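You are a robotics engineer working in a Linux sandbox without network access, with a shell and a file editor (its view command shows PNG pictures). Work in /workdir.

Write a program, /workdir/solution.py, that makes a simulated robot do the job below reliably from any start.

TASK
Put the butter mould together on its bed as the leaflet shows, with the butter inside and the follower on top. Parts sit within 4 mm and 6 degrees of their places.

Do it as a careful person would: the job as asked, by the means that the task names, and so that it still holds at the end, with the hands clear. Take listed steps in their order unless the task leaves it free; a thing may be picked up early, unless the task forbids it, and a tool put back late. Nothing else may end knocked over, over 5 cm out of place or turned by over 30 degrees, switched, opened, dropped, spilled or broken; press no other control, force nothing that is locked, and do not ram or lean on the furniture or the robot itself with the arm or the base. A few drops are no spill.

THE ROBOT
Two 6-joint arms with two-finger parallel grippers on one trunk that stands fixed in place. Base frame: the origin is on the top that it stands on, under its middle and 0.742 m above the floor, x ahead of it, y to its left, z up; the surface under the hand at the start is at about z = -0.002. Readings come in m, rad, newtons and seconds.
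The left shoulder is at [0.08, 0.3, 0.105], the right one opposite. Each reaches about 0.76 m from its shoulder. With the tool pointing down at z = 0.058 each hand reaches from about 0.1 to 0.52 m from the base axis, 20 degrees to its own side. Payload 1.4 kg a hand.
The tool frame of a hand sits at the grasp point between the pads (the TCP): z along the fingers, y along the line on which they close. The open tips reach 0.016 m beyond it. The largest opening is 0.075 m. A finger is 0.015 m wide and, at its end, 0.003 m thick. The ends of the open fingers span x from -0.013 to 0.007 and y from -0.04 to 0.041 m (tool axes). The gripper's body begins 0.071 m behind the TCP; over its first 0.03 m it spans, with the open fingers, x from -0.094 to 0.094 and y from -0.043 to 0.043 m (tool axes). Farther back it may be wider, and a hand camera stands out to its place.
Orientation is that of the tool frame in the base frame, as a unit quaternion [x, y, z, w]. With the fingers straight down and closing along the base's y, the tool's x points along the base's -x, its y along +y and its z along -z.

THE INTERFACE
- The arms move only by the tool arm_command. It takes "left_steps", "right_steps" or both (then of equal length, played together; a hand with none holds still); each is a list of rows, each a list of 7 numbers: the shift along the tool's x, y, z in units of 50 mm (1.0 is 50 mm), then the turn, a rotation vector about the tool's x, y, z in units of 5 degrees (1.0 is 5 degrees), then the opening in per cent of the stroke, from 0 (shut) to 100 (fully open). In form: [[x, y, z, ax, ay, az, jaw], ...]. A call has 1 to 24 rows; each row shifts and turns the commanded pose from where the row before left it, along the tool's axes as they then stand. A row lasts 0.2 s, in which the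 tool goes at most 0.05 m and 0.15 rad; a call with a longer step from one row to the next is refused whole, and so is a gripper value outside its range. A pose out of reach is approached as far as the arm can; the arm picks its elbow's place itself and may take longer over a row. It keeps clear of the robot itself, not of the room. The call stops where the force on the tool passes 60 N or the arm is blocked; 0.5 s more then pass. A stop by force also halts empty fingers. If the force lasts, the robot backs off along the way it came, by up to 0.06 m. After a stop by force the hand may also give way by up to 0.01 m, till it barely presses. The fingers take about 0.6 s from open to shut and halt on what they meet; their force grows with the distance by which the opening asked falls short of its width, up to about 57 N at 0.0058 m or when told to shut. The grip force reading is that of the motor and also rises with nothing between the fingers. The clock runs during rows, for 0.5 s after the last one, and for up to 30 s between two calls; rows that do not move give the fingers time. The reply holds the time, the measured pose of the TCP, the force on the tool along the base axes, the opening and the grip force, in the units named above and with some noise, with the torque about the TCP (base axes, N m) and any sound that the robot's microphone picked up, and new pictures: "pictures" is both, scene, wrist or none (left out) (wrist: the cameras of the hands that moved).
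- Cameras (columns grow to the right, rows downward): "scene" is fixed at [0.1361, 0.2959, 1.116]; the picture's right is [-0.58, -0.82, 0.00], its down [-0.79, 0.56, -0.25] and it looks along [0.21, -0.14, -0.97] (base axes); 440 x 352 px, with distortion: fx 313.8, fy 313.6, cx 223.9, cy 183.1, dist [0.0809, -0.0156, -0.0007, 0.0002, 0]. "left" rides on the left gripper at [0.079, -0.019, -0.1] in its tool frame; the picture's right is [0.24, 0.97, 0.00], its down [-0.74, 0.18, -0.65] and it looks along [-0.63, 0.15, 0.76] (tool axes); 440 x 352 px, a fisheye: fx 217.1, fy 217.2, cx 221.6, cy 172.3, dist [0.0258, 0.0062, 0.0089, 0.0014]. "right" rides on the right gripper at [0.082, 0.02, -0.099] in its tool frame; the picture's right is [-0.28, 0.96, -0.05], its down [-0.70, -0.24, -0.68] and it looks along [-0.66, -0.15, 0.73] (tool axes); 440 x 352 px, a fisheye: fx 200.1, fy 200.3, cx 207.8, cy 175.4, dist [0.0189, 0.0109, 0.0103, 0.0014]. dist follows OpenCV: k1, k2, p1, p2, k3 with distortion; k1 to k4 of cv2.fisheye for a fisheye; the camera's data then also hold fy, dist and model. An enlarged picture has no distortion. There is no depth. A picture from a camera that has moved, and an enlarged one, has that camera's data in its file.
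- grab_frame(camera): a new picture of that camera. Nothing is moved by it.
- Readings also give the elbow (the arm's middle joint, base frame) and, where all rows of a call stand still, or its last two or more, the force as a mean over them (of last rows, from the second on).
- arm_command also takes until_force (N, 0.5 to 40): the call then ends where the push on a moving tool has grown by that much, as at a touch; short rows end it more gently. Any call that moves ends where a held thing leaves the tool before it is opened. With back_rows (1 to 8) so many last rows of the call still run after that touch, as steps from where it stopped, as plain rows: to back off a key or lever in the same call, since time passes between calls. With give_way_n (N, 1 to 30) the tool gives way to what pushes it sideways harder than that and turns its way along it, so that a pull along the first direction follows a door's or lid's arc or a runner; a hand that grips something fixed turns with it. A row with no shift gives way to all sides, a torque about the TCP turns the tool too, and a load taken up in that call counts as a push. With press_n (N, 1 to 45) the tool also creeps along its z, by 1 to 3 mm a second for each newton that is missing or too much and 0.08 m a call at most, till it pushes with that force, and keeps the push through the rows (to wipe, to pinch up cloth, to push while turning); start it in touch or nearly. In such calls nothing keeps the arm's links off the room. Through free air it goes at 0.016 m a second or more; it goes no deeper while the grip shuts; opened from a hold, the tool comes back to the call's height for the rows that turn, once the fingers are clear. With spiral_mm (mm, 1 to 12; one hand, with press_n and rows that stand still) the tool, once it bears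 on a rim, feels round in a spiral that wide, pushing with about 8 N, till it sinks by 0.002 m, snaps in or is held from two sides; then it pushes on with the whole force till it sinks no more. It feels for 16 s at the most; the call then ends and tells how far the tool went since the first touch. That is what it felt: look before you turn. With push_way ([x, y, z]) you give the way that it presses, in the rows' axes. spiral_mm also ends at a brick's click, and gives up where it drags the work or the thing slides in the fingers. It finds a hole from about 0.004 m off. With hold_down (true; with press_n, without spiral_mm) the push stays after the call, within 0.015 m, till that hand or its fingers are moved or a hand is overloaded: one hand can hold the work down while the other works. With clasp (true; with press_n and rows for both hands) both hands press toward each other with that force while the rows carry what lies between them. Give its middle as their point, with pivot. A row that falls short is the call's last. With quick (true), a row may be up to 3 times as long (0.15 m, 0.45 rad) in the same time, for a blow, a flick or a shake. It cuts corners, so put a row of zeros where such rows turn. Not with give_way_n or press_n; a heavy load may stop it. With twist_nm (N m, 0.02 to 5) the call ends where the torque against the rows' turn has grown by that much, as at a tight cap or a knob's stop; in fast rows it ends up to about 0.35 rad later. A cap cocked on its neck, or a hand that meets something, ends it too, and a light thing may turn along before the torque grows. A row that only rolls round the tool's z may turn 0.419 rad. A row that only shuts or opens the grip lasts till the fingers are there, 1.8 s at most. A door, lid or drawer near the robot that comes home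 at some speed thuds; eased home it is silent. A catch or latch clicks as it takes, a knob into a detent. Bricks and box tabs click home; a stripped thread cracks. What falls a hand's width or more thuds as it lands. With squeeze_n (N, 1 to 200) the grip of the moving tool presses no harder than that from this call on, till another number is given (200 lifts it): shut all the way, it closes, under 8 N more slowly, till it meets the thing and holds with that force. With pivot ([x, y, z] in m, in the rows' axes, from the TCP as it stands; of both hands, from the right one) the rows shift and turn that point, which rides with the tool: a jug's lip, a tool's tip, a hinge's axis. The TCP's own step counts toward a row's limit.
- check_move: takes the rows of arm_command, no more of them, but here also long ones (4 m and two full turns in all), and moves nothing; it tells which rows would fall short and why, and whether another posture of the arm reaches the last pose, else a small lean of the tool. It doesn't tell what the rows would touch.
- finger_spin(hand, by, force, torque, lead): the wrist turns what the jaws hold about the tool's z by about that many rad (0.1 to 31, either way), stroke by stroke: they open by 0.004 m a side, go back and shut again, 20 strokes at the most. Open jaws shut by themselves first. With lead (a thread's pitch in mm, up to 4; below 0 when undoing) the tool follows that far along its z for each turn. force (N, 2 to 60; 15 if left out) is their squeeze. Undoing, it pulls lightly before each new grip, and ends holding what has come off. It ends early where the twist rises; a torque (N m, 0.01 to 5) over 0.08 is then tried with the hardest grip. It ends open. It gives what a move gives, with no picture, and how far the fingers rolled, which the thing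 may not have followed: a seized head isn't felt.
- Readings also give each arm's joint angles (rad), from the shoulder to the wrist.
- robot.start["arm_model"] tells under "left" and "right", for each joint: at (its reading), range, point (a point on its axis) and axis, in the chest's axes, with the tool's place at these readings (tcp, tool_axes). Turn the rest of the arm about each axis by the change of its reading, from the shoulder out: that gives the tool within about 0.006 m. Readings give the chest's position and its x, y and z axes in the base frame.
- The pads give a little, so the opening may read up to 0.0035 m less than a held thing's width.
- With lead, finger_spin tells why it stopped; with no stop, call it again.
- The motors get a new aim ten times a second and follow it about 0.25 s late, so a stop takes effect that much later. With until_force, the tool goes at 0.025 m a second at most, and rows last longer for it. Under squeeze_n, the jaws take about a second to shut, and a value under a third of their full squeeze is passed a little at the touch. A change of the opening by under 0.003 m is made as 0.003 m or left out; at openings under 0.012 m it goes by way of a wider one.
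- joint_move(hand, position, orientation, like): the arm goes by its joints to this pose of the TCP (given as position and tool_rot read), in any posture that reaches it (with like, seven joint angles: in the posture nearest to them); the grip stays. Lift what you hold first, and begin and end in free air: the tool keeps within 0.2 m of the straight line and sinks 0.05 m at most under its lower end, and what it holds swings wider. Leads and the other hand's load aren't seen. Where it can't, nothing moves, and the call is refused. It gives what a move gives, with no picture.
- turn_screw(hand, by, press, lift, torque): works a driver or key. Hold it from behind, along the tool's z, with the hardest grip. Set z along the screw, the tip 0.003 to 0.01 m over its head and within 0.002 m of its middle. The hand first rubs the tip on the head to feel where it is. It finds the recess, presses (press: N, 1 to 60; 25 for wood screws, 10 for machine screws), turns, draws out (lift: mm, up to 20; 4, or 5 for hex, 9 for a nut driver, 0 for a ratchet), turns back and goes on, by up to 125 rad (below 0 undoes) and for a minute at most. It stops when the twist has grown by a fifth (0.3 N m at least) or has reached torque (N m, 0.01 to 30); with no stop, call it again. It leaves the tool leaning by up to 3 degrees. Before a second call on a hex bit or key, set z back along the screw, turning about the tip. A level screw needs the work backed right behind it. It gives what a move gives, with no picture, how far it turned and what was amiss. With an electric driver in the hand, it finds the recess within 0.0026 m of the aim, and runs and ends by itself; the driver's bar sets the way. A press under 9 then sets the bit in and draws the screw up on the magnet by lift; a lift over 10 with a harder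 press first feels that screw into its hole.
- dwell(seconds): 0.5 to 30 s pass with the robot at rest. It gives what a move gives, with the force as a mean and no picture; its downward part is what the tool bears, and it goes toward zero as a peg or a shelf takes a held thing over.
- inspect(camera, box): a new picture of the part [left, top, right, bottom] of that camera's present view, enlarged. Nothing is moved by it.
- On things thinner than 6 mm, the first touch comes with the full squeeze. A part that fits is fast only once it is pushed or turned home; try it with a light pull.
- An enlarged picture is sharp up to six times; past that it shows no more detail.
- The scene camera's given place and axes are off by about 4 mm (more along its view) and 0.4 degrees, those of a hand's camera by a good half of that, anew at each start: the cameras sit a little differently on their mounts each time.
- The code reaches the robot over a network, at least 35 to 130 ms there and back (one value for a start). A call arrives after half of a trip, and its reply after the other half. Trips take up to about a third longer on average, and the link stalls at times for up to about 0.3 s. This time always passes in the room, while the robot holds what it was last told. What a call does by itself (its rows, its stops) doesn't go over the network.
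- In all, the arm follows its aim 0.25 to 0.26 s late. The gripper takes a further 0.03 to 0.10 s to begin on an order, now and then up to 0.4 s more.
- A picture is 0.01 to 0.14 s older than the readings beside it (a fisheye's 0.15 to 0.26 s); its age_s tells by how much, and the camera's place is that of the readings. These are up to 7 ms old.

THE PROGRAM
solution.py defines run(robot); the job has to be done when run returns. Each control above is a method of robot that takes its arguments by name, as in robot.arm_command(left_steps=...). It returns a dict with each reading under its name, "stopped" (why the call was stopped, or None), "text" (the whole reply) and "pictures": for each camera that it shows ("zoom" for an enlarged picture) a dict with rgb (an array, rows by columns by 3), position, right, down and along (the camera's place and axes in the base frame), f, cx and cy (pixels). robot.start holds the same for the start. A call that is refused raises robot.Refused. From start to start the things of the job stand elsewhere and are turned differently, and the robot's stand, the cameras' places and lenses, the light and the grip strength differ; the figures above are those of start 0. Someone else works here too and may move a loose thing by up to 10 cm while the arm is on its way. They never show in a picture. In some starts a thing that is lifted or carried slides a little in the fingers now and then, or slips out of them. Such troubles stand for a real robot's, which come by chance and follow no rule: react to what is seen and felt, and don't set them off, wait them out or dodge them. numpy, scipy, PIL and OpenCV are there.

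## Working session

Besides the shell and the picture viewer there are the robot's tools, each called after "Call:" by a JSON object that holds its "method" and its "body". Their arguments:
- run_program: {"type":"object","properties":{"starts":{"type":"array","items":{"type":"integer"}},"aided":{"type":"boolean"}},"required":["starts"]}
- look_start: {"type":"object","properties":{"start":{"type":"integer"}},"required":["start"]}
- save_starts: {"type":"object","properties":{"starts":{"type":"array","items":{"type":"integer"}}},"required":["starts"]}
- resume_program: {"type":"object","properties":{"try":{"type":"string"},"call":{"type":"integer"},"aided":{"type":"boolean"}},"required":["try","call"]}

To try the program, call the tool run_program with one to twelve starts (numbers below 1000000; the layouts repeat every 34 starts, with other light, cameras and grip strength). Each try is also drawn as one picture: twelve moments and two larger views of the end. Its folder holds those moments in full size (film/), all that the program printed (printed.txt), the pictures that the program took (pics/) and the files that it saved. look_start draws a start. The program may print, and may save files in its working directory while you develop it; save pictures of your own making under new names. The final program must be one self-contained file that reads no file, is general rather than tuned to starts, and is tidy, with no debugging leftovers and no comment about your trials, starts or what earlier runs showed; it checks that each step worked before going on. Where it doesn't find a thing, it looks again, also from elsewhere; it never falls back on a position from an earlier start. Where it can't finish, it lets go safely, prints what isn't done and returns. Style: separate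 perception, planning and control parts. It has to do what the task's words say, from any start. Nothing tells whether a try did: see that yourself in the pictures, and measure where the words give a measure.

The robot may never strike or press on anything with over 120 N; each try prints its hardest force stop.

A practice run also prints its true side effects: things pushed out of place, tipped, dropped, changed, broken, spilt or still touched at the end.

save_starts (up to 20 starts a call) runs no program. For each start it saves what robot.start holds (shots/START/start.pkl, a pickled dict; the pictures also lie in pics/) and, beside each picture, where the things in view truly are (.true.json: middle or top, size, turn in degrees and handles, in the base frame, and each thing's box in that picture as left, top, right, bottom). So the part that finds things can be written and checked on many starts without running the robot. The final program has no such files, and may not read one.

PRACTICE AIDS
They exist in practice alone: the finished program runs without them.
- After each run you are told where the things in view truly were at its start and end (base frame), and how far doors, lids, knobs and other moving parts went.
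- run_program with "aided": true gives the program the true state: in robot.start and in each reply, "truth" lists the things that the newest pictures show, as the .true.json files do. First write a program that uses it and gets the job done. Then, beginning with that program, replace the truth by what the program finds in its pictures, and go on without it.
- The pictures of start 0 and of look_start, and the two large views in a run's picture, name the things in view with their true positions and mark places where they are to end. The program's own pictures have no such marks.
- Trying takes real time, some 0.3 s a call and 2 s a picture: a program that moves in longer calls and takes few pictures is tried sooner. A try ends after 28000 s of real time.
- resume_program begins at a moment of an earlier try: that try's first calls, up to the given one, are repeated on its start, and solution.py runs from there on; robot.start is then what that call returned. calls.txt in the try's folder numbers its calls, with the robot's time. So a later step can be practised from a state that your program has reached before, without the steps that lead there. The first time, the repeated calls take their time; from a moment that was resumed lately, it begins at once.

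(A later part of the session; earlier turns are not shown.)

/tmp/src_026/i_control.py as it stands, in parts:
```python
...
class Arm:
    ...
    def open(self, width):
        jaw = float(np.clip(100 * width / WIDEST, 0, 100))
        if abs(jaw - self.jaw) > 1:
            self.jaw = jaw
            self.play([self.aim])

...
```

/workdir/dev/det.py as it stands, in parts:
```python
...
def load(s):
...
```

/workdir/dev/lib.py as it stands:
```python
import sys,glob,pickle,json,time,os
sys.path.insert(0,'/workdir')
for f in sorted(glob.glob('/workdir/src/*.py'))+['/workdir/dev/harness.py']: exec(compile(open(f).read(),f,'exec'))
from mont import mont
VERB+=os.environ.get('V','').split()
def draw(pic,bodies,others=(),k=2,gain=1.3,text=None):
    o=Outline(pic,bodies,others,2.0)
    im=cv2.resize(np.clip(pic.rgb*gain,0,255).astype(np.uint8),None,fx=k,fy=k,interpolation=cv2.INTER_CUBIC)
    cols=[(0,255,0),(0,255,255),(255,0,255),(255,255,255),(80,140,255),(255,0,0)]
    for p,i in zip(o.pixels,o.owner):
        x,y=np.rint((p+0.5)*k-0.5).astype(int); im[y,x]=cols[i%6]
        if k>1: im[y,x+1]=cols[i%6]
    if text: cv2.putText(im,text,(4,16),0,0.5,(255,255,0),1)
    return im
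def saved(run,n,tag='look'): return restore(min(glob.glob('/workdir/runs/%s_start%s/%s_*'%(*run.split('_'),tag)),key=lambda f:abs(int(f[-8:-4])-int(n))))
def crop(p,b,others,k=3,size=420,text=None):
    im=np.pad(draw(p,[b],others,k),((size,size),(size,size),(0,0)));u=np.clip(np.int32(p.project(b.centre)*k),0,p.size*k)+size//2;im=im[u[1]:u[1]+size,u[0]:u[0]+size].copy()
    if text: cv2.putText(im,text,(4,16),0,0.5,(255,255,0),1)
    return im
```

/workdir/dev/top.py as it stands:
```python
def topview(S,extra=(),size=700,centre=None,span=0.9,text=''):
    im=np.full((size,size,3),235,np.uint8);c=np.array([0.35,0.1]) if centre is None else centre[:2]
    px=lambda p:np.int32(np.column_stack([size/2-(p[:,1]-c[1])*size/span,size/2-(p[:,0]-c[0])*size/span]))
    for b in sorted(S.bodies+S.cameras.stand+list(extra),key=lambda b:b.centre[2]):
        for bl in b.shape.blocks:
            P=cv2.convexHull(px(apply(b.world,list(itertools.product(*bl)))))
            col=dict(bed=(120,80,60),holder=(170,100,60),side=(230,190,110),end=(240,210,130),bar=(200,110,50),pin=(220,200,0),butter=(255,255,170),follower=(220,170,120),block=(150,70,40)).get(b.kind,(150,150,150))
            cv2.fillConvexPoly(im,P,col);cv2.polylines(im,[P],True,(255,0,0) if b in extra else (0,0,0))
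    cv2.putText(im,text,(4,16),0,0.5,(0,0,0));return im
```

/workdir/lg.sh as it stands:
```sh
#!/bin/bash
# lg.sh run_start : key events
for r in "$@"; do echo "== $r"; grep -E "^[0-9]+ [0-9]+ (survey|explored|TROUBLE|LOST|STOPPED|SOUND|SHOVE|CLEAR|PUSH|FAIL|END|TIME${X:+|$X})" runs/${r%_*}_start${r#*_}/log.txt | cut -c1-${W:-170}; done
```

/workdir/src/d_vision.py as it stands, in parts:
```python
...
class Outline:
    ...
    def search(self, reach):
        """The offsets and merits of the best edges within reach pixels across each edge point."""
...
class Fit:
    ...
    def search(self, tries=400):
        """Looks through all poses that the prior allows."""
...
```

```bash
cd /workdir && export OMP_NUM_THREADS=1 OPENBLAS_NUM_THREADS=1; cat dev/stuck.py dev/look.py; X="LEG|BRING|placed|released" W=150 ./lg.sh 027_358 | head -70
```

```text
# stuck.py RUN n kind : why no route from a checkpoint
exec(open('/workdir/dev/lib.py').read());exec(open('/workdir/dev/top.py').read())
job=saved(sys.argv[1],sys.argv[2],'ck');S=job.scene;k=sys.argv[3]
for p in job.waiting(k):
    src=job.mould.way_out(p);goals=job.mould.ways_in(p);print(fmt(p.world),len(goals),job.mould.entered(p)[1],'over',job.planner.overturned(p))
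    for need in (0,1):
        R=Router(S,p,grips(S.kit,k,S.cameras.limbs['left'].figure,need));f=lambda c:'%d/%s'%(np.isfinite(c).sum(),fmt(c.min((1,2))))
        G=np.array([R.costs(g.track,True).min((1,2))+R.obstruction(g)+g.cost for g in goals]);G0=np.array([R.costs(g.track,False).min((1,2))+g.cost for g in goals])
        print(need,'src',f(R.costs(src,False)),f(R.costs(src,True)),'goals',fmt(G0),fmt(G))
    rs=rest_spots(S,p,S.kit.rests(k)[0],np.random.default_rng(0));print('rests',len(rs))
im=topview(S);px=lambda p:(int(350-(p[1]-0.1)*700/.9),int(350-(p[0]-.35)*700/.9))
for c in S.cells[S.bare>.6]: cv2.circle(im,px(c),1,(0,200,0),-1)
for r in rs: cv2.circle(im,px(r.track[-1,:3,3]),2,(0,0,255),-1)
cv2.imwrite('/tmp/a.png',im[...,::-1])
# usage: look.py run_dir n1 n2 ...   (re-measures saved looks, draws overlays)
exec(open('/workdir/dev/lib.py').read())
VERB+=os.environ.get('V','').split();ims=[]
for n in sys.argv[1:]:
    if '_' in n: RUN=n;continue
    S,b,limb,doubt,P=restore(min(glob.glob('runs/%s_start%s/look_*'%tuple(RUN.split('_'))),key=lambda f:abs(int(f[-8:-4])-int(n))))
    t=time.time();ok=S.measure(b,limb,doubt,P) if not os.environ.get('RAW') else 0;print(n,ok,'%.1fs'%(time.time()-t),fmt(inverse(S.bed.local)@b.world))
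    row=[draw(p,[b]+[m for m in S.marks() if m is not b],S.bodies,1,text=n) for p in P]
    ims+=row+[row[0]*0]*(4-len(row))
mont(ims,4,'/tmp/a.png')
== 027_358
43 260 survey [] 1.00
43 261 LEG side right 0.79 <30.0 0.0 50.6 173.9 0.0 -46.6> <468.5 82.3 1.1 0.1 -0.1 -120.9> <278.9 184.3 10.1 -0.0 -0.0 -122.9>
66 316 BRING False 0.18 <31.5 0.1 47.1 173.9 -0.2 -45.6> <278.9 184.3 10.1 -0.0 -0.0 -122.9>
104 375 placed side True [-0.55 -0.18 1.03] 0.09
110 385 released side [[[-0.49 -0.02 0.31] 0.35]]
110 386 LEG side right 3.79 <31.0 0.0 49.7 169.1 0.0 -61.6> <511.9 56.6 -0.1 -0.3 0.3 -120.9> <200.0 260.0 -4.0 -0.0 -0.0 -120.0>
128 416 BRING False 3.15 <29.8 0.0 50.2 -168.1 0.3 62.1> <200.0 260.0 -4.0 -0.0 -0.0 -120.0>
147 450 placed side True [-0.68 -1.29 2.46] 0.34
152 456 released side []
152 456 LEG side left 0.30 <1.0 0.0 52.2 180.0 0.0 0.0> <199.1 261.0 -3.1 0.2 0.2 -119.9> <341.3 143.9 10.1 0.0 0.0 57.1>
177 494 BRING False 0.21 <-0.4 0.4 51.8 178.6 -0.1 -0.2> <342.0 143.4 10.1 0.0 0.0 57.1>
220 569 placed side True [4.02 0.40 4.70] 2.69
264 633 placed side True [3.74 -0.51 4.27] 2.56
265 637 TROUBLE the side does not go in
273 648 BRING False 1.70 <-0.6 0.2 51.6 179.6 0.1 -0.4> <342.0 143.4 10.1 0.0 0.0 57.1>
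311 701 placed side True [4.40 -0.13 4.09] 2.72
351 755 placed side True [5.22 0.13 4.41] 2.65
352 758 TROUBLE the side does not go in
360 768 BRING False 3.35 <-0.5 0.1 51.6 179.9 -0.0 -0.8> <342.0 143.4 10.1 0.0 0.0 57.1>
400 824 placed side True [4.45 -0.38 4.23] 2.60
440 879 placed side True [4.88 -0.57 4.03] 2.70
441 882 TROUBLE the side does not go in
449 893 BRING False 0.32 <-0.5 0.0 51.4 180.0 0.0 -1.0> <170.0 -130.0 -4.0 0.0 0.0 180.0>
472 932 placed side True [-0.35 0.43 1.58] 0.45
477 938 released side []
483 948 LEG side left 1.57 <0.4 0.0 52.3 -0.0 -170.0 -0.0> <170.3 -130.5 -1.7 -0.1 -1.5 -179.6> <341.3 143.9 10.1 0.0 0.0 57.1>
506 977 BRING False 0.96 <-1.1 -0.1 51.8 0.2 -169.9 0.3> <341.3 143.9 10.1 0.0 0.0 57.1>
538 1043 placed side False [6.01 2.32 8.16] 7.07
574 1098 placed side False [2.80 1.78 8.00] 7.14
575 1101 TROUBLE the side does not go in
582 1112 BRING False 1.86 <-1.0 -0.2 51.8 0.1 -169.7 -0.0> <341.3 143.9 10.1 0.0 0.0 57.1>
619 1170 placed side True [0.78 0.18 0.53] 0.40
625 1180 released side [[[0.56 0.49 0.09] 0.12]]
625 1181 LEG end left 0.05 <2.4 0.0 48.9 179.3 0.0 -15.7> <386.7 67.1 0.9 0.1 0.1 -120.9> <278.9 115.3 19.1 0.0 0.0 147.1>
649 1212 BRING False 0.02 <2.6 0.1 48.3 178.6 0.3 -15.2> <278.9 115.3 19.1 0.0 0.0 147.1>
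682 1278 placed end False [2.80 -6.33 63.39] 12.94
687 1287 BRING False 2.79 <-2.8 -1.7 40.0 -178.3 0.4 10.6> <230.0 350.0 -4.0 -0.0 -0.0 -150.0>
693 1306 BRING False 0.02 <2.7 -0.3 48.6 -178.9 0.2 14.9> <278.9 115.3 19.1 0.0 0.0 147.1>
698 1319 BRING False 0.02 <-0.5 -0.9 41.7 -178.9 0.6 15.7> <230.0 350.0 -4.0 -0.0 -0.0 -135.0>
705 1343 BRING False 0.02 <2.9 -0.1 48.9 -179.0 0.4 15.1> <230.0 350.0 -4.0 -0.0 -0.0 -135.0>
724 1372 placed end True [0.04 0.07 1.22] 0.24
730 1378 released end []
730 1378 LEG end left 0.04 <2.4 -0.0 48.9 -179.3 0.0 15.7> <230.2 349.8 -3.1 -0.0 0.6 -135.0> <278.9 115.3 19.1 0.0 0.0 147.1>
751 1403 BRING False 0.03 <3.0 0.2 48.7 -178.6 1.2 17.2> <278.9 115.3 19.1 0.0 0.0 147.1>
778 1449 placed end False [3.40 -5.29 62.87] 15.30
782 1459 BRING False 2.80 <-3.3 -1.5 39.9 -178.0 0.7 11.0> <230.0 350.0 -4.0 -0.0 -0.0 -150.0>
786 1471 BRING False 0.04 <2.0 -0.3 48.3 -178.6 0.5 15.1> <278.5 114.6 19.1 0.0 0.0 147.1>
816 1569 placed end False [2.34 6.44 59.91] 11.23
821 1580 BRING False 0.01 <-3.1 -1.3 40.2 -178.1 1.0 11.2> <230.0 350.0 -4.0 -0.0 -0.0 -135.0>
825 1595 BRING False 0.02 <1.6 -0.1 47.6 -178.9 0.1 14.8> <230.0 350.0 -4.0 -0.0 -0.0 -135.0>
845 1621 placed end True [0.74 0.23 0.57] 0.39
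851 1626 released end []
851 1626 LEG end left 0.04 <2.4 -0.0 48.9 -179.3 0.0 15.7> <229.4 349.1 -3.3 -0.2 0.6 -135.3> <278.9 115.3 19.1 0.0 0.0 147.1>
873 1649 BRING False 0.02 <3.0 0.2 48.6 -178.7 0.4 16.5> <278.9 115.3 19.1 0.0 0.0 147.1>
901 1696 placed end False [-2.00 -4.21 62.49] 15.68
906 1705 BRING False 3.09 <-2.0 -1.2 42.9 -178.5 -0.2 12.7> <278.5 114.6 19.1 0.0 0.0 147.1>
934 1754 placed end False [0.24 3.52 62.92] 15.95
959 1794 placed end False [-2.49 5.25 64.09] 14.16
960 1797 TROUBLE the end does not go in
968 1809 BRING False 2.85 <-3.5 -1.5 40.1 -178.1 0.6 11.0> <230.0 320.0 -4.0 0.0 0.0 120.0>
972 1818 BRING False 0.02 <2.1 -0.0 48.1 -179.3 -1.7 13.9> <230.0 350.0 -4.0 -0.0 -0.0 -135.0>
996 1852 placed end True [-0.29 -0.18 -0.13] 0.52
1002 1858 released end []
1002 1858 LEG end left 0.45 <2.4 0.0 48.9 179.3 0.0 -15.7> <229.9 349.9 -4.5 -0.4 0.4 -135.5> <342.3 213.1 19.1 0.0 0.0 147.1>
1023 1882 BRING False 0.40 <3.5 -0.0 49.9 -178.3 0.4 15.2> <342.3 213.1 19.1 0.0 0.0 147.1>
1067 1948 placed end True [1.37 0.21 1.57] 1.36
1073 1956 released end [[[-1.36 -0.53 0.37] 0.69]]
1073 1956 LEG end left 0.23 <3.7 -0.0 48.4 -177.3 0.0 31.3> <443.1 161.8 -0.3 -0.1 -0.6 -121.1> <278.5 114.6 19.1 0.0 0.0 147.1>
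1095 1984 BRING False 0.13 <5.8 0.5 48.7 176.9 -0.5 -32.4> <278.5 114.6 19.1 0.0 0.0 147.1>
```

View /workdir/runs/027_start358/film.png

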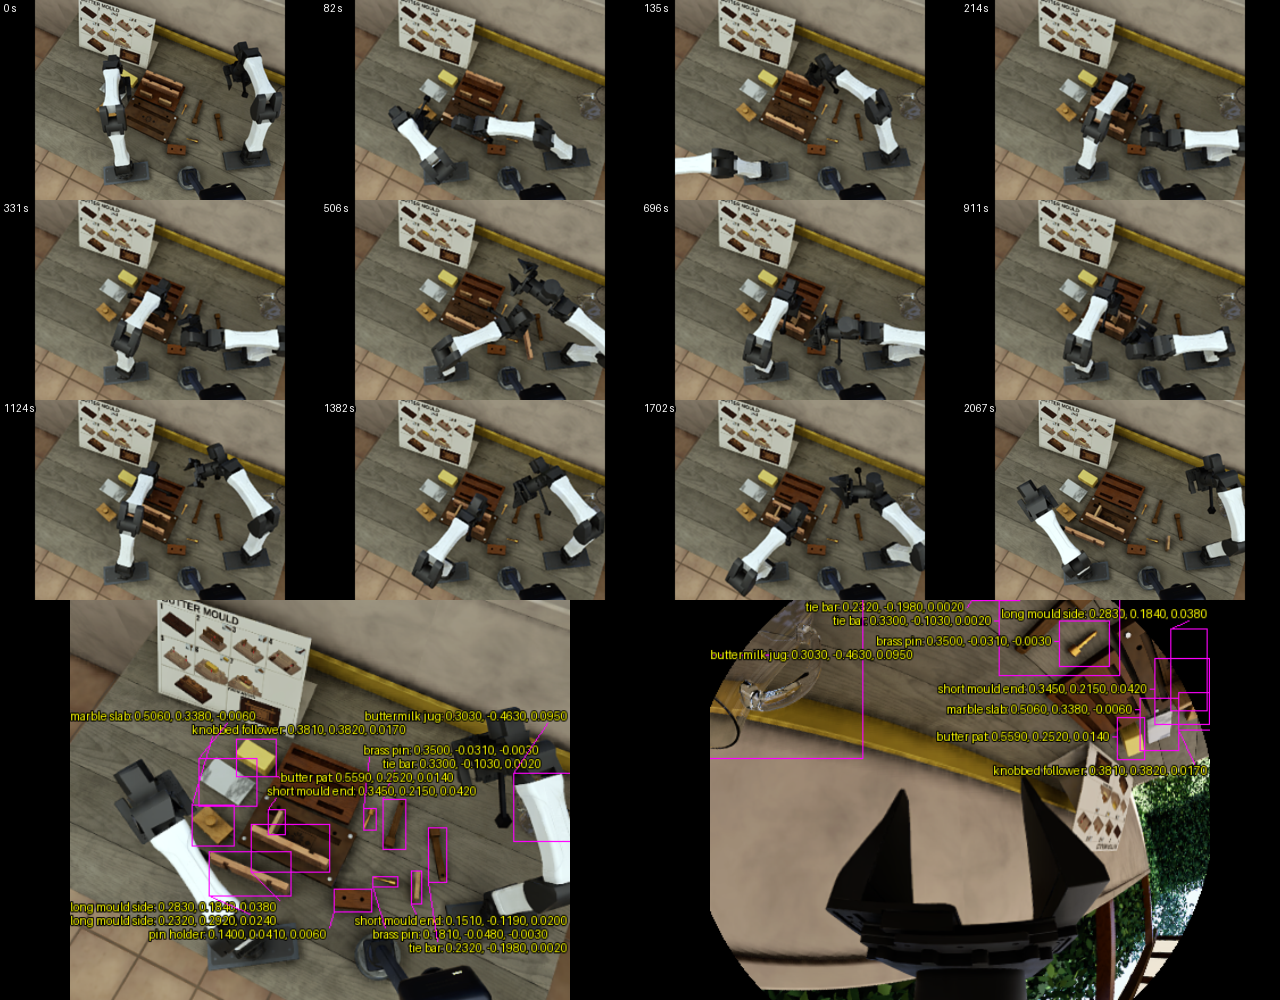

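```bash
cd /workdir && export OMP_NUM_THREADS=1 OPENBLAS_NUM_THREADS=1; python - <<'EOF'
import json,glob,re
for f in sorted(glob.glob('runs/02[67]*/truth.json')):
    T=json.load(open(f));s=[t for t in T[0][1] if 'side' in t['name']][0]
    l=open(f.replace('truth.json','log.txt')).read();print(f[5:17],s['size'],'%.3f'%(max(s['size'])/.21),re.search(r'survey \[.*\] (\S+)',l).group(1))
EOF
awk '$1>=177 && $1<=222' runs/027_start358/log.txt | grep -vE " steer " | cut -c1-190; python dev/look.py 027_358 195 220
```

```text
026_start354 [0.224, 0.017, 0.07] 1.067 1.07
026_start357 [0.221, 0.017, 0.069] 1.052 1.06
027_start349 [0.2, 0.015, 0.063] 0.952 0.95
027_start351 [0.21, 0.016, 0.066] 1.000 1.00
027_start352 [0.2, 0.015, 0.063] 0.952 0.95
027_start353 [0.217, 0.016, 0.068] 1.033 1.04
027_start355 [0.195, 0.015, 0.061] 0.929 0.93
027_start356 [0.206, 0.016, 0.065] 0.981 0.97
027_start358 [0.213, 0.016, 0.067] 1.014 1.00
027_start359 [0.194, 0.015, 0.061] 0.924 0.92
177 493 marks sid:0.57/622 bed:0.58/726 fol:0.47/169 hol:0.40/16 end:0.12/5 but:0.57/40
177 493 look side held 4 0.56 868 0.86 0.70 all 0.56 body [1.29 0.38 -0.35 1.08 -0.08 -0.12] hand [-1.31 0.53 0.15 -0.08 -0.09 -0.08]
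177 494 face [271.69 168.72 242.56 146.34]
177 494 route side 0.21 4 1 [[0 40 0]]
177 494 BRING False 0.21 <-0.4 0.4 51.8 178.6 -0.1 -0.2> <342.0 143.4 10.1 0.0 0.0 57.1>
177 495 lookout right 0 0.67 [1.41 -0.18 1.98 0.80 0.63 -0.52]
177 495 travel left [-0.64 0.44 1.45 1.48 -0.01 1.50]
179 510 swept left 34 [0.14 1.83 -0.65 -0.74 -0.30 -0.49]
183 516 marks bed:0.31/886 sid:0.39/1005 hol:0.43/609 end:0.47/177 end:0.38/245 pin:0.00/0 bar:0.00/0
183 516 look side held 4 0.45 962 0.72 0.70 all 0.40 body [-0.22 0.03 0.90 -0.38 0.42 -0.22] hand [8.83 -6.04 -0.19 0.69 0.03 -0.15]
184 519 glide [-0.92 0.59 -0.81 0.15 0.19 0.08] [-0.36 0.23 -0.31 0.06 0.07 0.03] [-0.20 1.00 -2.20]
187 523 glide [-0.88 -0.38 0.27 -0.01 0.23 -0.06] [-0.13 -0.24 0.43 0.05 -0.02 -0.27] [0.90 0.20 -1.80]
191 527 marks bed:0.30/789 sid:0.39/901 hol:0.46/539 end:0.48/185 end:0.40/222 pin:0.00/0 bar:0.00/0
191 527 look side held 4 0.44 993 0.72 0.69 all 0.40 body [-0.43 0.09 0.43 -0.09 0.51 -0.22] hand [0.48 -0.65 -0.10 0.08 0.06 0.16]
193 531 glide [0.35 -0.30 0.36 -0.14 -0.15 -0.17] [-0.24 -0.20 0.17 0.00 0.03 -0.25] [-0.30 -0.10 -1.00]
196 535 ease 1 1 [-0.28 0.29 -1.50 0.18 -0.00 0.08] [-0.62 0.18 -1.83 0.24 0.03 -0.15] [-0.10 -0.60 0.50]
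199 540 ease 1 1 [-0.29 -0.00 -1.43 0.28 0.24 0.08] [-1.29 -0.31 -4.12 0.54 0.41 -0.18] [-0.20 1.00 -0.30]
202 544 ease 1 1 [-0.20 0.65 -1.29 0.03 0.19 0.06] [-1.61 0.74 -5.99 0.63 0.71 -0.17] [0.40 -1.90 2.30]
205 549 ease 1 1 [0.41 -2.45 -0.23 -0.75 -0.23 -0.06] [2.91 -5.40 -7.52 -1.50 -0.13 -0.24] [0.40 0.40 2.10]
208 553 ease 1 1 [0.00 -1.91 -2.34 -0.38 0.04 -0.20] [3.22 -6.00 -8.00 -1.50 0.35 -0.78] [-0.90 0.40 4.10]
209 555 ease 1 2 [-1.56 -1.59 -3.03 -0.63 0.43 -0.10] [1.67 -6.00 -8.00 -1.50 0.78 -0.88] [-1.40 -0.30 4.60]
212 559 ease 2 2 [-1.91 -0.46 -2.93 -0.37 0.59 0.08] [-4.48 -6.00 -8.00 -1.50 1.50 -0.75] [-0.50 1.30 2.90]
215 563 ease 1 1 [-2.07 0.12 -4.09 0.07 1.22 -0.08] [-6.00 -5.63 -8.00 -1.37 1.50 -0.72] [-0.70 0.00 3.30]
220 568 marks bed:0.29/796 sid:0.45/659 hol:0.55/515 end:0.45/208 end:0.43/295 pin:0.00/0 bar:0.00/0
220 568 look side held 4 0.48 723 0.72 0.70 all 0.43 body [0.78 -0.71 -0.99 -0.40 -0.94 0.30] hand [0.81 -2.86 -0.67 0.05 0.33 0.21]
220 569 face [200.44 128.32 185.10 124.36]
220 569 placed side True [4.02 0.40 4.70] 2.69
221 572 glide [-1.27 2.27 -1.53 0.56 0.35 -0.38] [-1.44 1.15 -2.06 0.33 0.44 -0.34] [-0.50 -0.30 -0.90]
195 True 1.0s <-3.9 34.6 9.0 1.8 21.6 178.4>
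220 True 0.7s <-5.3 38.0 -3.3 -3.5 2.3 -179.8>
```

View /tmp/a.png

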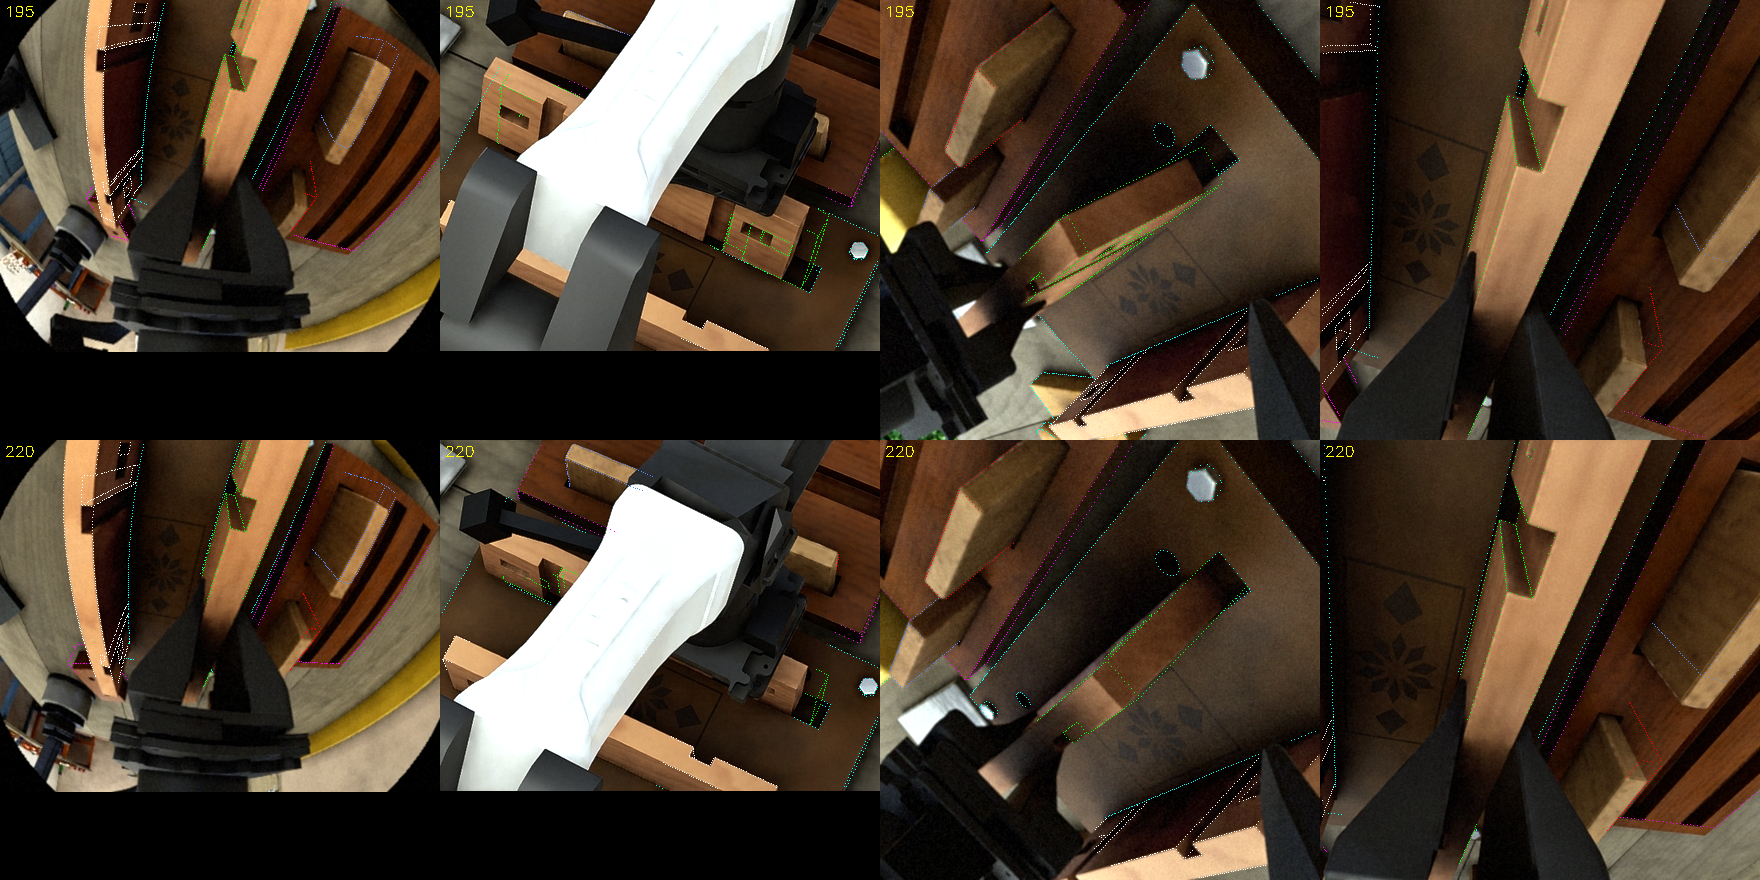

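```bash
cd /workdir && export OMP_NUM_THREADS=1 OPENBLAS_NUM_THREADS=1; awk '$1>=385 && $1<=470' runs/027_start356/log.txt | grep -vE " (steer|swept|marks|travel|lookout) " | cut -c1-190; python dev/look.py 027_356 404 411 428
```

```text
385 800 ease 6 7 [-0.06 0.12 0.18 0.35 -0.08 -0.12] [-0.08 0.80 -1.12 0.11 -0.03 0.10] [-1.30 -0.40 -0.90]
386 801 ease 7 7 [-0.79 0.12 0.36 0.16 -0.16 -0.05] [-0.35 0.85 -0.99 0.17 -0.08 0.09] [0.10 -0.10 -0.40]
391 806 look bar held 4 0.49 171 -0.20 0.82 all 0.59 body [1.56 -2.08 -1.10 -0.00 1.74 0.22] hand [0.47 0.62 -0.36 -0.12 0.07 -0.25]
391 806 placed bar True [2.59 -1.57 -0.73] 2.04
393 810 glide [0.43 -0.24 -1.90 -0.23 0.23 -0.13] [0.06 0.15 -1.21 -0.13 0.13 -0.07] [0.60 0.00 -0.30]
397 815 look bar  4 0.30 374 0.23 0.72 all 0.57 body [-1.80 2.32 1.15 -2.15 -1.26 -0.59] hand [-0.83 -0.46 0.40 0.11 0.01 0.15]
397 815 released bar [[[0.58 0.62 0.69] 2.45]]
397 815 route bar 2.27 16 4 [[1 81 8]]
397 815 LEG bar right 2.27 <0.0 -3.7 29.6 -116.4 116.4 20.5> <427.9 22.9 9.0 0.3 16.4 -90.5> <234.9 23.8 40.4 0.0 0.0 -8.6>
405 829 look bar  4 0.33 491 0.18 0.44 all 0.60 body [3.28 -0.02 -2.28 -2.40 -0.25 1.25] hand [0.42 0.48 -0.80 0.01 -0.10 0.02]
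408 832 glide [1.13 -0.05 0.55 0.13 -0.07 -0.16] [1.40 0.68 0.65 0.12 -0.14 -0.09] [-0.90 0.10 -1.00]
412 836 look bar  4 0.29 463 0.20 0.43 all 0.59 body [0.43 0.49 -1.17 -0.41 -0.41 0.18] hand [0.28 -0.11 -0.15 0.14 0.01 -0.03]
415 839 glide [0.66 0.23 -0.42 0.11 -0.15 -0.20] [2.29 1.16 0.12 0.31 -0.34 -0.00] [0.10 0.30 0.80]
417 841 shut 0.00 38.90
417 841 TROUBLE the fingers missed the bar
419 842 shut 75.00 0.00
421 844 shut 0.00 39.10
423 846 glide [1.36 0.72 1.33 0.31 -0.33 -0.12] [1.19 0.82 0.77 0.23 -0.29 -0.08] [0.60 -0.30 -0.50]
431 859 look bar  4 0.40 513 0.29 0.34 all 0.58 body [1.13 3.82 -3.86 -1.37 -3.24 -3.80] hand [-0.46 0.15 -0.12 0.04 -0.01 -0.11]
431 859 follow pin 0.47 49 [-0.09 -3.78 -0.94 1.05 -0.03 0.05]
431 859 route bar 9.83 16 4 [[1 81 8]]
431 860 route bar 9.57 16 3 [[1 81 8]]
431 861 route bar 9.83 16 4 [[1 81 8]]
431 861 route bar 9.57 16 3 [[1 81 8]]
431 862 route bar 9.83 16 4 [[1 81 8]]
431 862 route bar 9.57 16 3 [[1 81 8]]
431 862 LEG bar right 9.57 <0.0 -3.7 29.6 -116.4 116.4 20.5> <430.4 19.5 0.1 -6.4 16.5 -91.9> <234.9 23.8 40.4 0.0 0.0 -8.6>
439 877 look bar  4 0.24 325 0.31 0.25 all 0.57 body [-0.25 5.17 -2.20 2.09 -2.52 -2.72] hand [-0.69 -1.33 -0.17 0.16 0.02 0.19]
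442 880 glide [0.20 0.48 -0.07 -0.32 0.15 0.46] [0.16 0.52 2.80 0.35 -0.34 -0.12] [0.60 0.60 0.80]
446 883 look bar  4 0.23 233 0.46 0.24 all 0.57 body [1.90 0.66 -0.99 -0.03 -0.73 -0.53] hand [0.37 0.08 0.54 0.11 0.04 -0.09]
451 888 glide [1.36 0.29 -5.94 0.15 -0.36 0.00] [6.00 3.47 -8.00 0.00 -0.85 -0.15] [-2.10 -1.20 2.60]
454 891 shut 0.00 35.60
454 891 TROUBLE the fingers missed the bar
456 893 shut 75.00 0.00
458 895 shut 0.00 36.70
460 897 glide [-0.31 1.50 1.41 -0.03 0.02 0.02] [-0.36 1.13 0.87 -0.02 0.01 0.01] [-2.00 -2.50 -2.60]
467 906 look bar  4 0.33 211 0.47 0.15 all 0.61 body [-2.12 1.31 -1.02 0.59 -0.42 -0.31] hand [0.51 0.70 -0.00 -0.02 -0.05 -0.18]
467 907 TROUBLE the hands cannot get at what comes next
469 909 shut 75.00 0.00
404 True 0.7s <-105.1 105.6 -12.1 -13.3 9.5 9.1>
411 True 0.4s <-104.9 105.9 -13.4 -13.6 9.1 9.3>
428 True 1.0s <-105.0 108.7 -18.1 -15.0 5.3 6.0>
```

View /tmp/a.png

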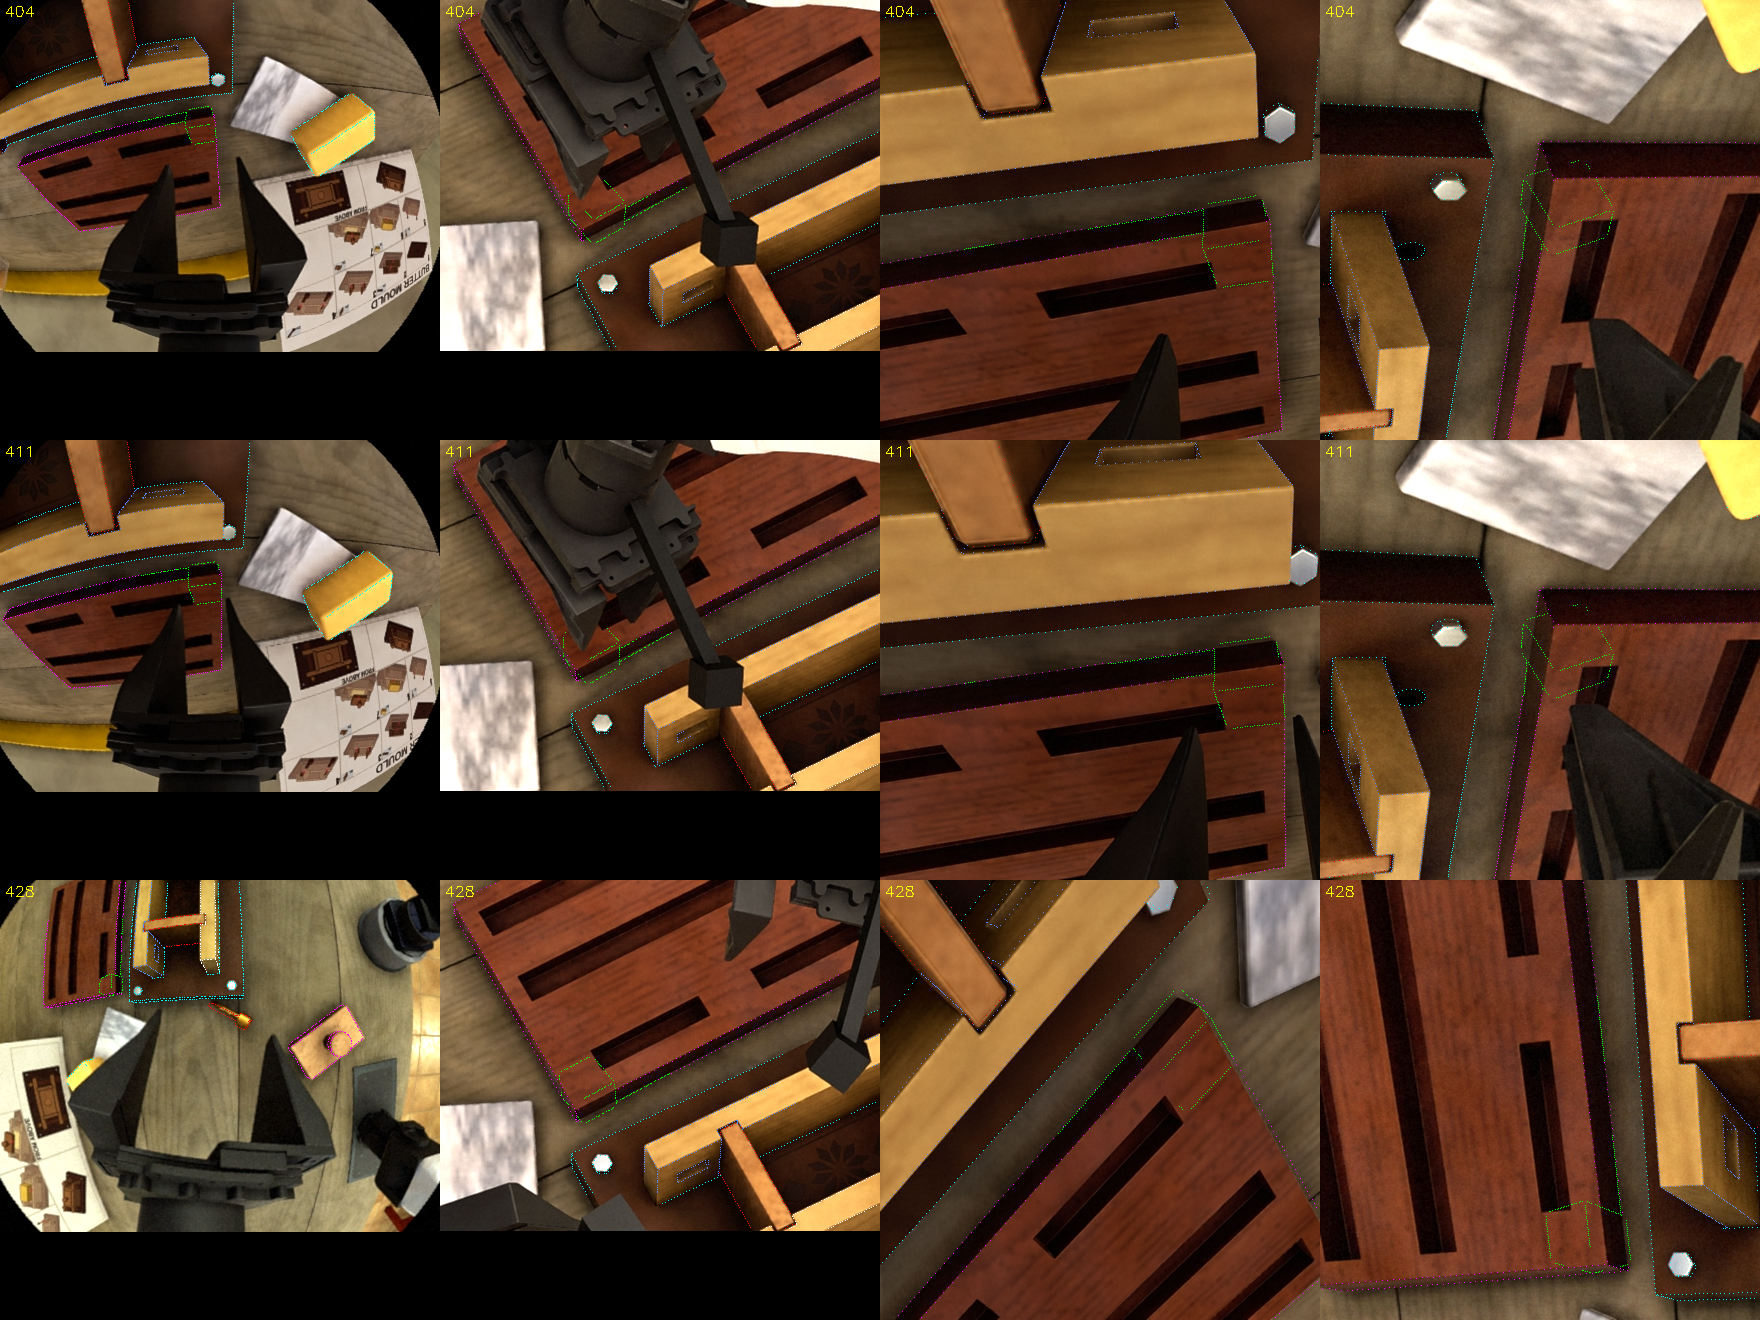

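```bash
cd /workdir && export OMP_NUM_THREADS=1 OPENBLAS_NUM_THREADS=1; python dev/stuck.py 027_353 745 pin; cp /tmp/a.png /tmp/b.png; awk '$1>=1025 && $1<=1070' runs/027_start355/log.txt | grep -vE " (steer|swept|marks|travel|lookout|glide|shut) " | cut -c1-170; echo; awk '$1>=765 && $1<=800' runs/027_start352/log.txt | grep -vE " (steer|swept|marks|travel|lookout|glide|shut) " | cut -c1-170;
```

```text
<111.1 225.5 5.3 -68.3 -68.3 -95.4> 4 None over False
0 src 270/[0.00 0.16] 0/[inf inf] goals [[0.05 1.06] [0.34 1.36] [0.74 1.76] [1.24 2.26]] [[6.19 inf] [3.31 inf] [1.85 10.50] [1.25 3.81]]
1 src 391/[0.00 0.10] 2/[5.83 4.37] goals [[0.05 0.97] [0.34 1.27] [0.74 1.67] [1.24 2.17]] [[6.19 inf] [3.31 inf] [1.85 10.50] [1.25 3.81]]
rests 576
1026 1815 look side  4 0.56 927 0.84 0.89 all 0.53 body [-0.06 -1.24 0.29 -1.24 0.02 0.06] hand [0.70 -0.42 -0.18 -0.05 -0.06 -0.14]
1026 1815 face [320.25 228.84 323.70 233.82]
1030 1820 look side  4 0.61 1077 0.83 0.76 all 0.52 body [-0.03 0.49 0.07 0.38 -0.02 -0.01] hand [0.19 -0.21 0.05 -0.06 0.00 -0.04]
1030 1821 face [416.45 307.81 373.62 291.98]
1034 1826 look end  4 0.68 178 0.79 0.17 all 0.55 body [1.82 0.01 0.07 0.26 -0.43 -0.15] hand [0.09 -0.26 -0.24 -0.05 -0.02 -0.01]
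1038 1830 look end  4 0.51 300 0.41 0.86 all 0.53 body [0.13 -1.05 0.13 -1.10 0.30 0.01] hand [0.10 0.03 -0.07 -0.01 -0.00 -0.10]
1042 1834 look bar  4 0.34 630 0.80 0.66 all 0.53 body [0.07 0.01 0.01 -0.28 -0.05 -0.03] hand [-0.17 -0.00 0.22 -0.01 0.04 0.03]
1046 1838 look pin  4 0.52 394 0.62 0.63 all 0.54 body [-0.14 -0.04 0.10 -0.21 -0.01 -0.13] hand [0.06 -0.14 -0.32 -0.05 -0.03 -0.02]
1050 1842 look bar  4 0.39 449 0.59 0.39 all 0.56 body [0.07 -0.01 -0.11 -0.25 -0.13 -0.02] hand [-0.02 -0.10 -0.14 0.01 -0.01 -0.03]
1054 1846 look follower  4 0.36 873 0.74 0.99 all 0.54 body [-0.06 0.14 -0.02 -0.12 -0.11 0.09] hand [0.02 -0.05 -0.25 -0.01 -0.02 -0.02]
1058 1850 look pin  4 0.53 415 0.75 0.78 all 0.51 body [-0.11 -0.14 0.05 0.00 0.69 0.07] hand [0.26 -0.01 0.02 -0.01 -0.02 -0.02]
1058 1851 TROUBLE the hands cannot get at what comes next
1068 1862 look side  4 0.61 911 0.81 0.91 all 0.53 body [0.09 0.30 -0.15 0.19 -0.19 0.03] hand [-0.44 -0.89 -1.02 -0.09 -0.09 0.22]
1068 1863 face [333.19 238.13 319.65 239.14]
1068 1863 TROUBLE the hands cannot get at what comes next

765 1405 look side  4 0.59 890 0.80 0.91 all 0.52 body [1.17 1.26 1.13 1.14 -0.28 -0.08] hand [-0.24 0.22 0.74 -0.02 0.08 -0.00]
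765 1406 face [305.15 224.21 283.63 230.54]
769 1413 look side  4 0.61 1110 0.75 0.59 all 0.52 body [-0.01 -0.17 0.06 -0.20 0.00 -0.02] hand [-0.03 0.16 0.13 0.01 0.05 0.03]
769 1414 face [420.39 302.69 374.81 283.27]
773 1420 look end  4 0.62 233 0.79 0.58 all 0.53 body [-0.19 3.18 0.41 3.16 0.03 0.02] hand [0.20 0.23 -0.31 0.03 0.04 0.03]
777 1426 look end  4 0.46 292 0.79 0.59 all 0.50 body [-0.26 -0.46 2.36 -0.45 1.03 0.10] hand [-0.32 -0.12 -0.10 0.01 0.04 -0.06]
781 1429 look follower  4 0.34 770 0.79 0.99 all 0.51 body [-0.21 -0.02 -0.32 0.24 -0.18 -0.01] hand [-0.13 0.09 -0.10 0.01 0.05 0.01]
785 1433 look bar  4 0.36 602 0.62 0.65 all 0.51 body [-0.25 -0.08 0.15 -0.61 0.57 -0.12] hand [-0.43 -0.01 -0.01 0.00 -0.00 -0.12]
789 1437 look bar  4 0.37 541 0.69 0.65 all 0.55 body [-0.01 -0.10 0.21 -0.21 0.03 -0.05] hand [0.20 0.13 -0.02 0.00 0.04 0.08]
793 1440 look pin  4 0.57 415 0.83 0.65 all 0.50 body [-0.02 -0.01 0.05 -0.24 0.00 0.04] hand [-0.21 -0.10 -0.05 0.02 0.01 -0.03]
797 1444 look pin  4 0.60 376 0.81 0.59 all 0.56 body [0.00 0.02 -0.07 -0.00 -0.22 -0.05] hand [0.24 0.12 -0.04 0.00 0.02 0.04]
797 1444 route end 3.95 1 1 [[0 83 0]]
797 1444 PUSH end -0.05 left 3.95
```

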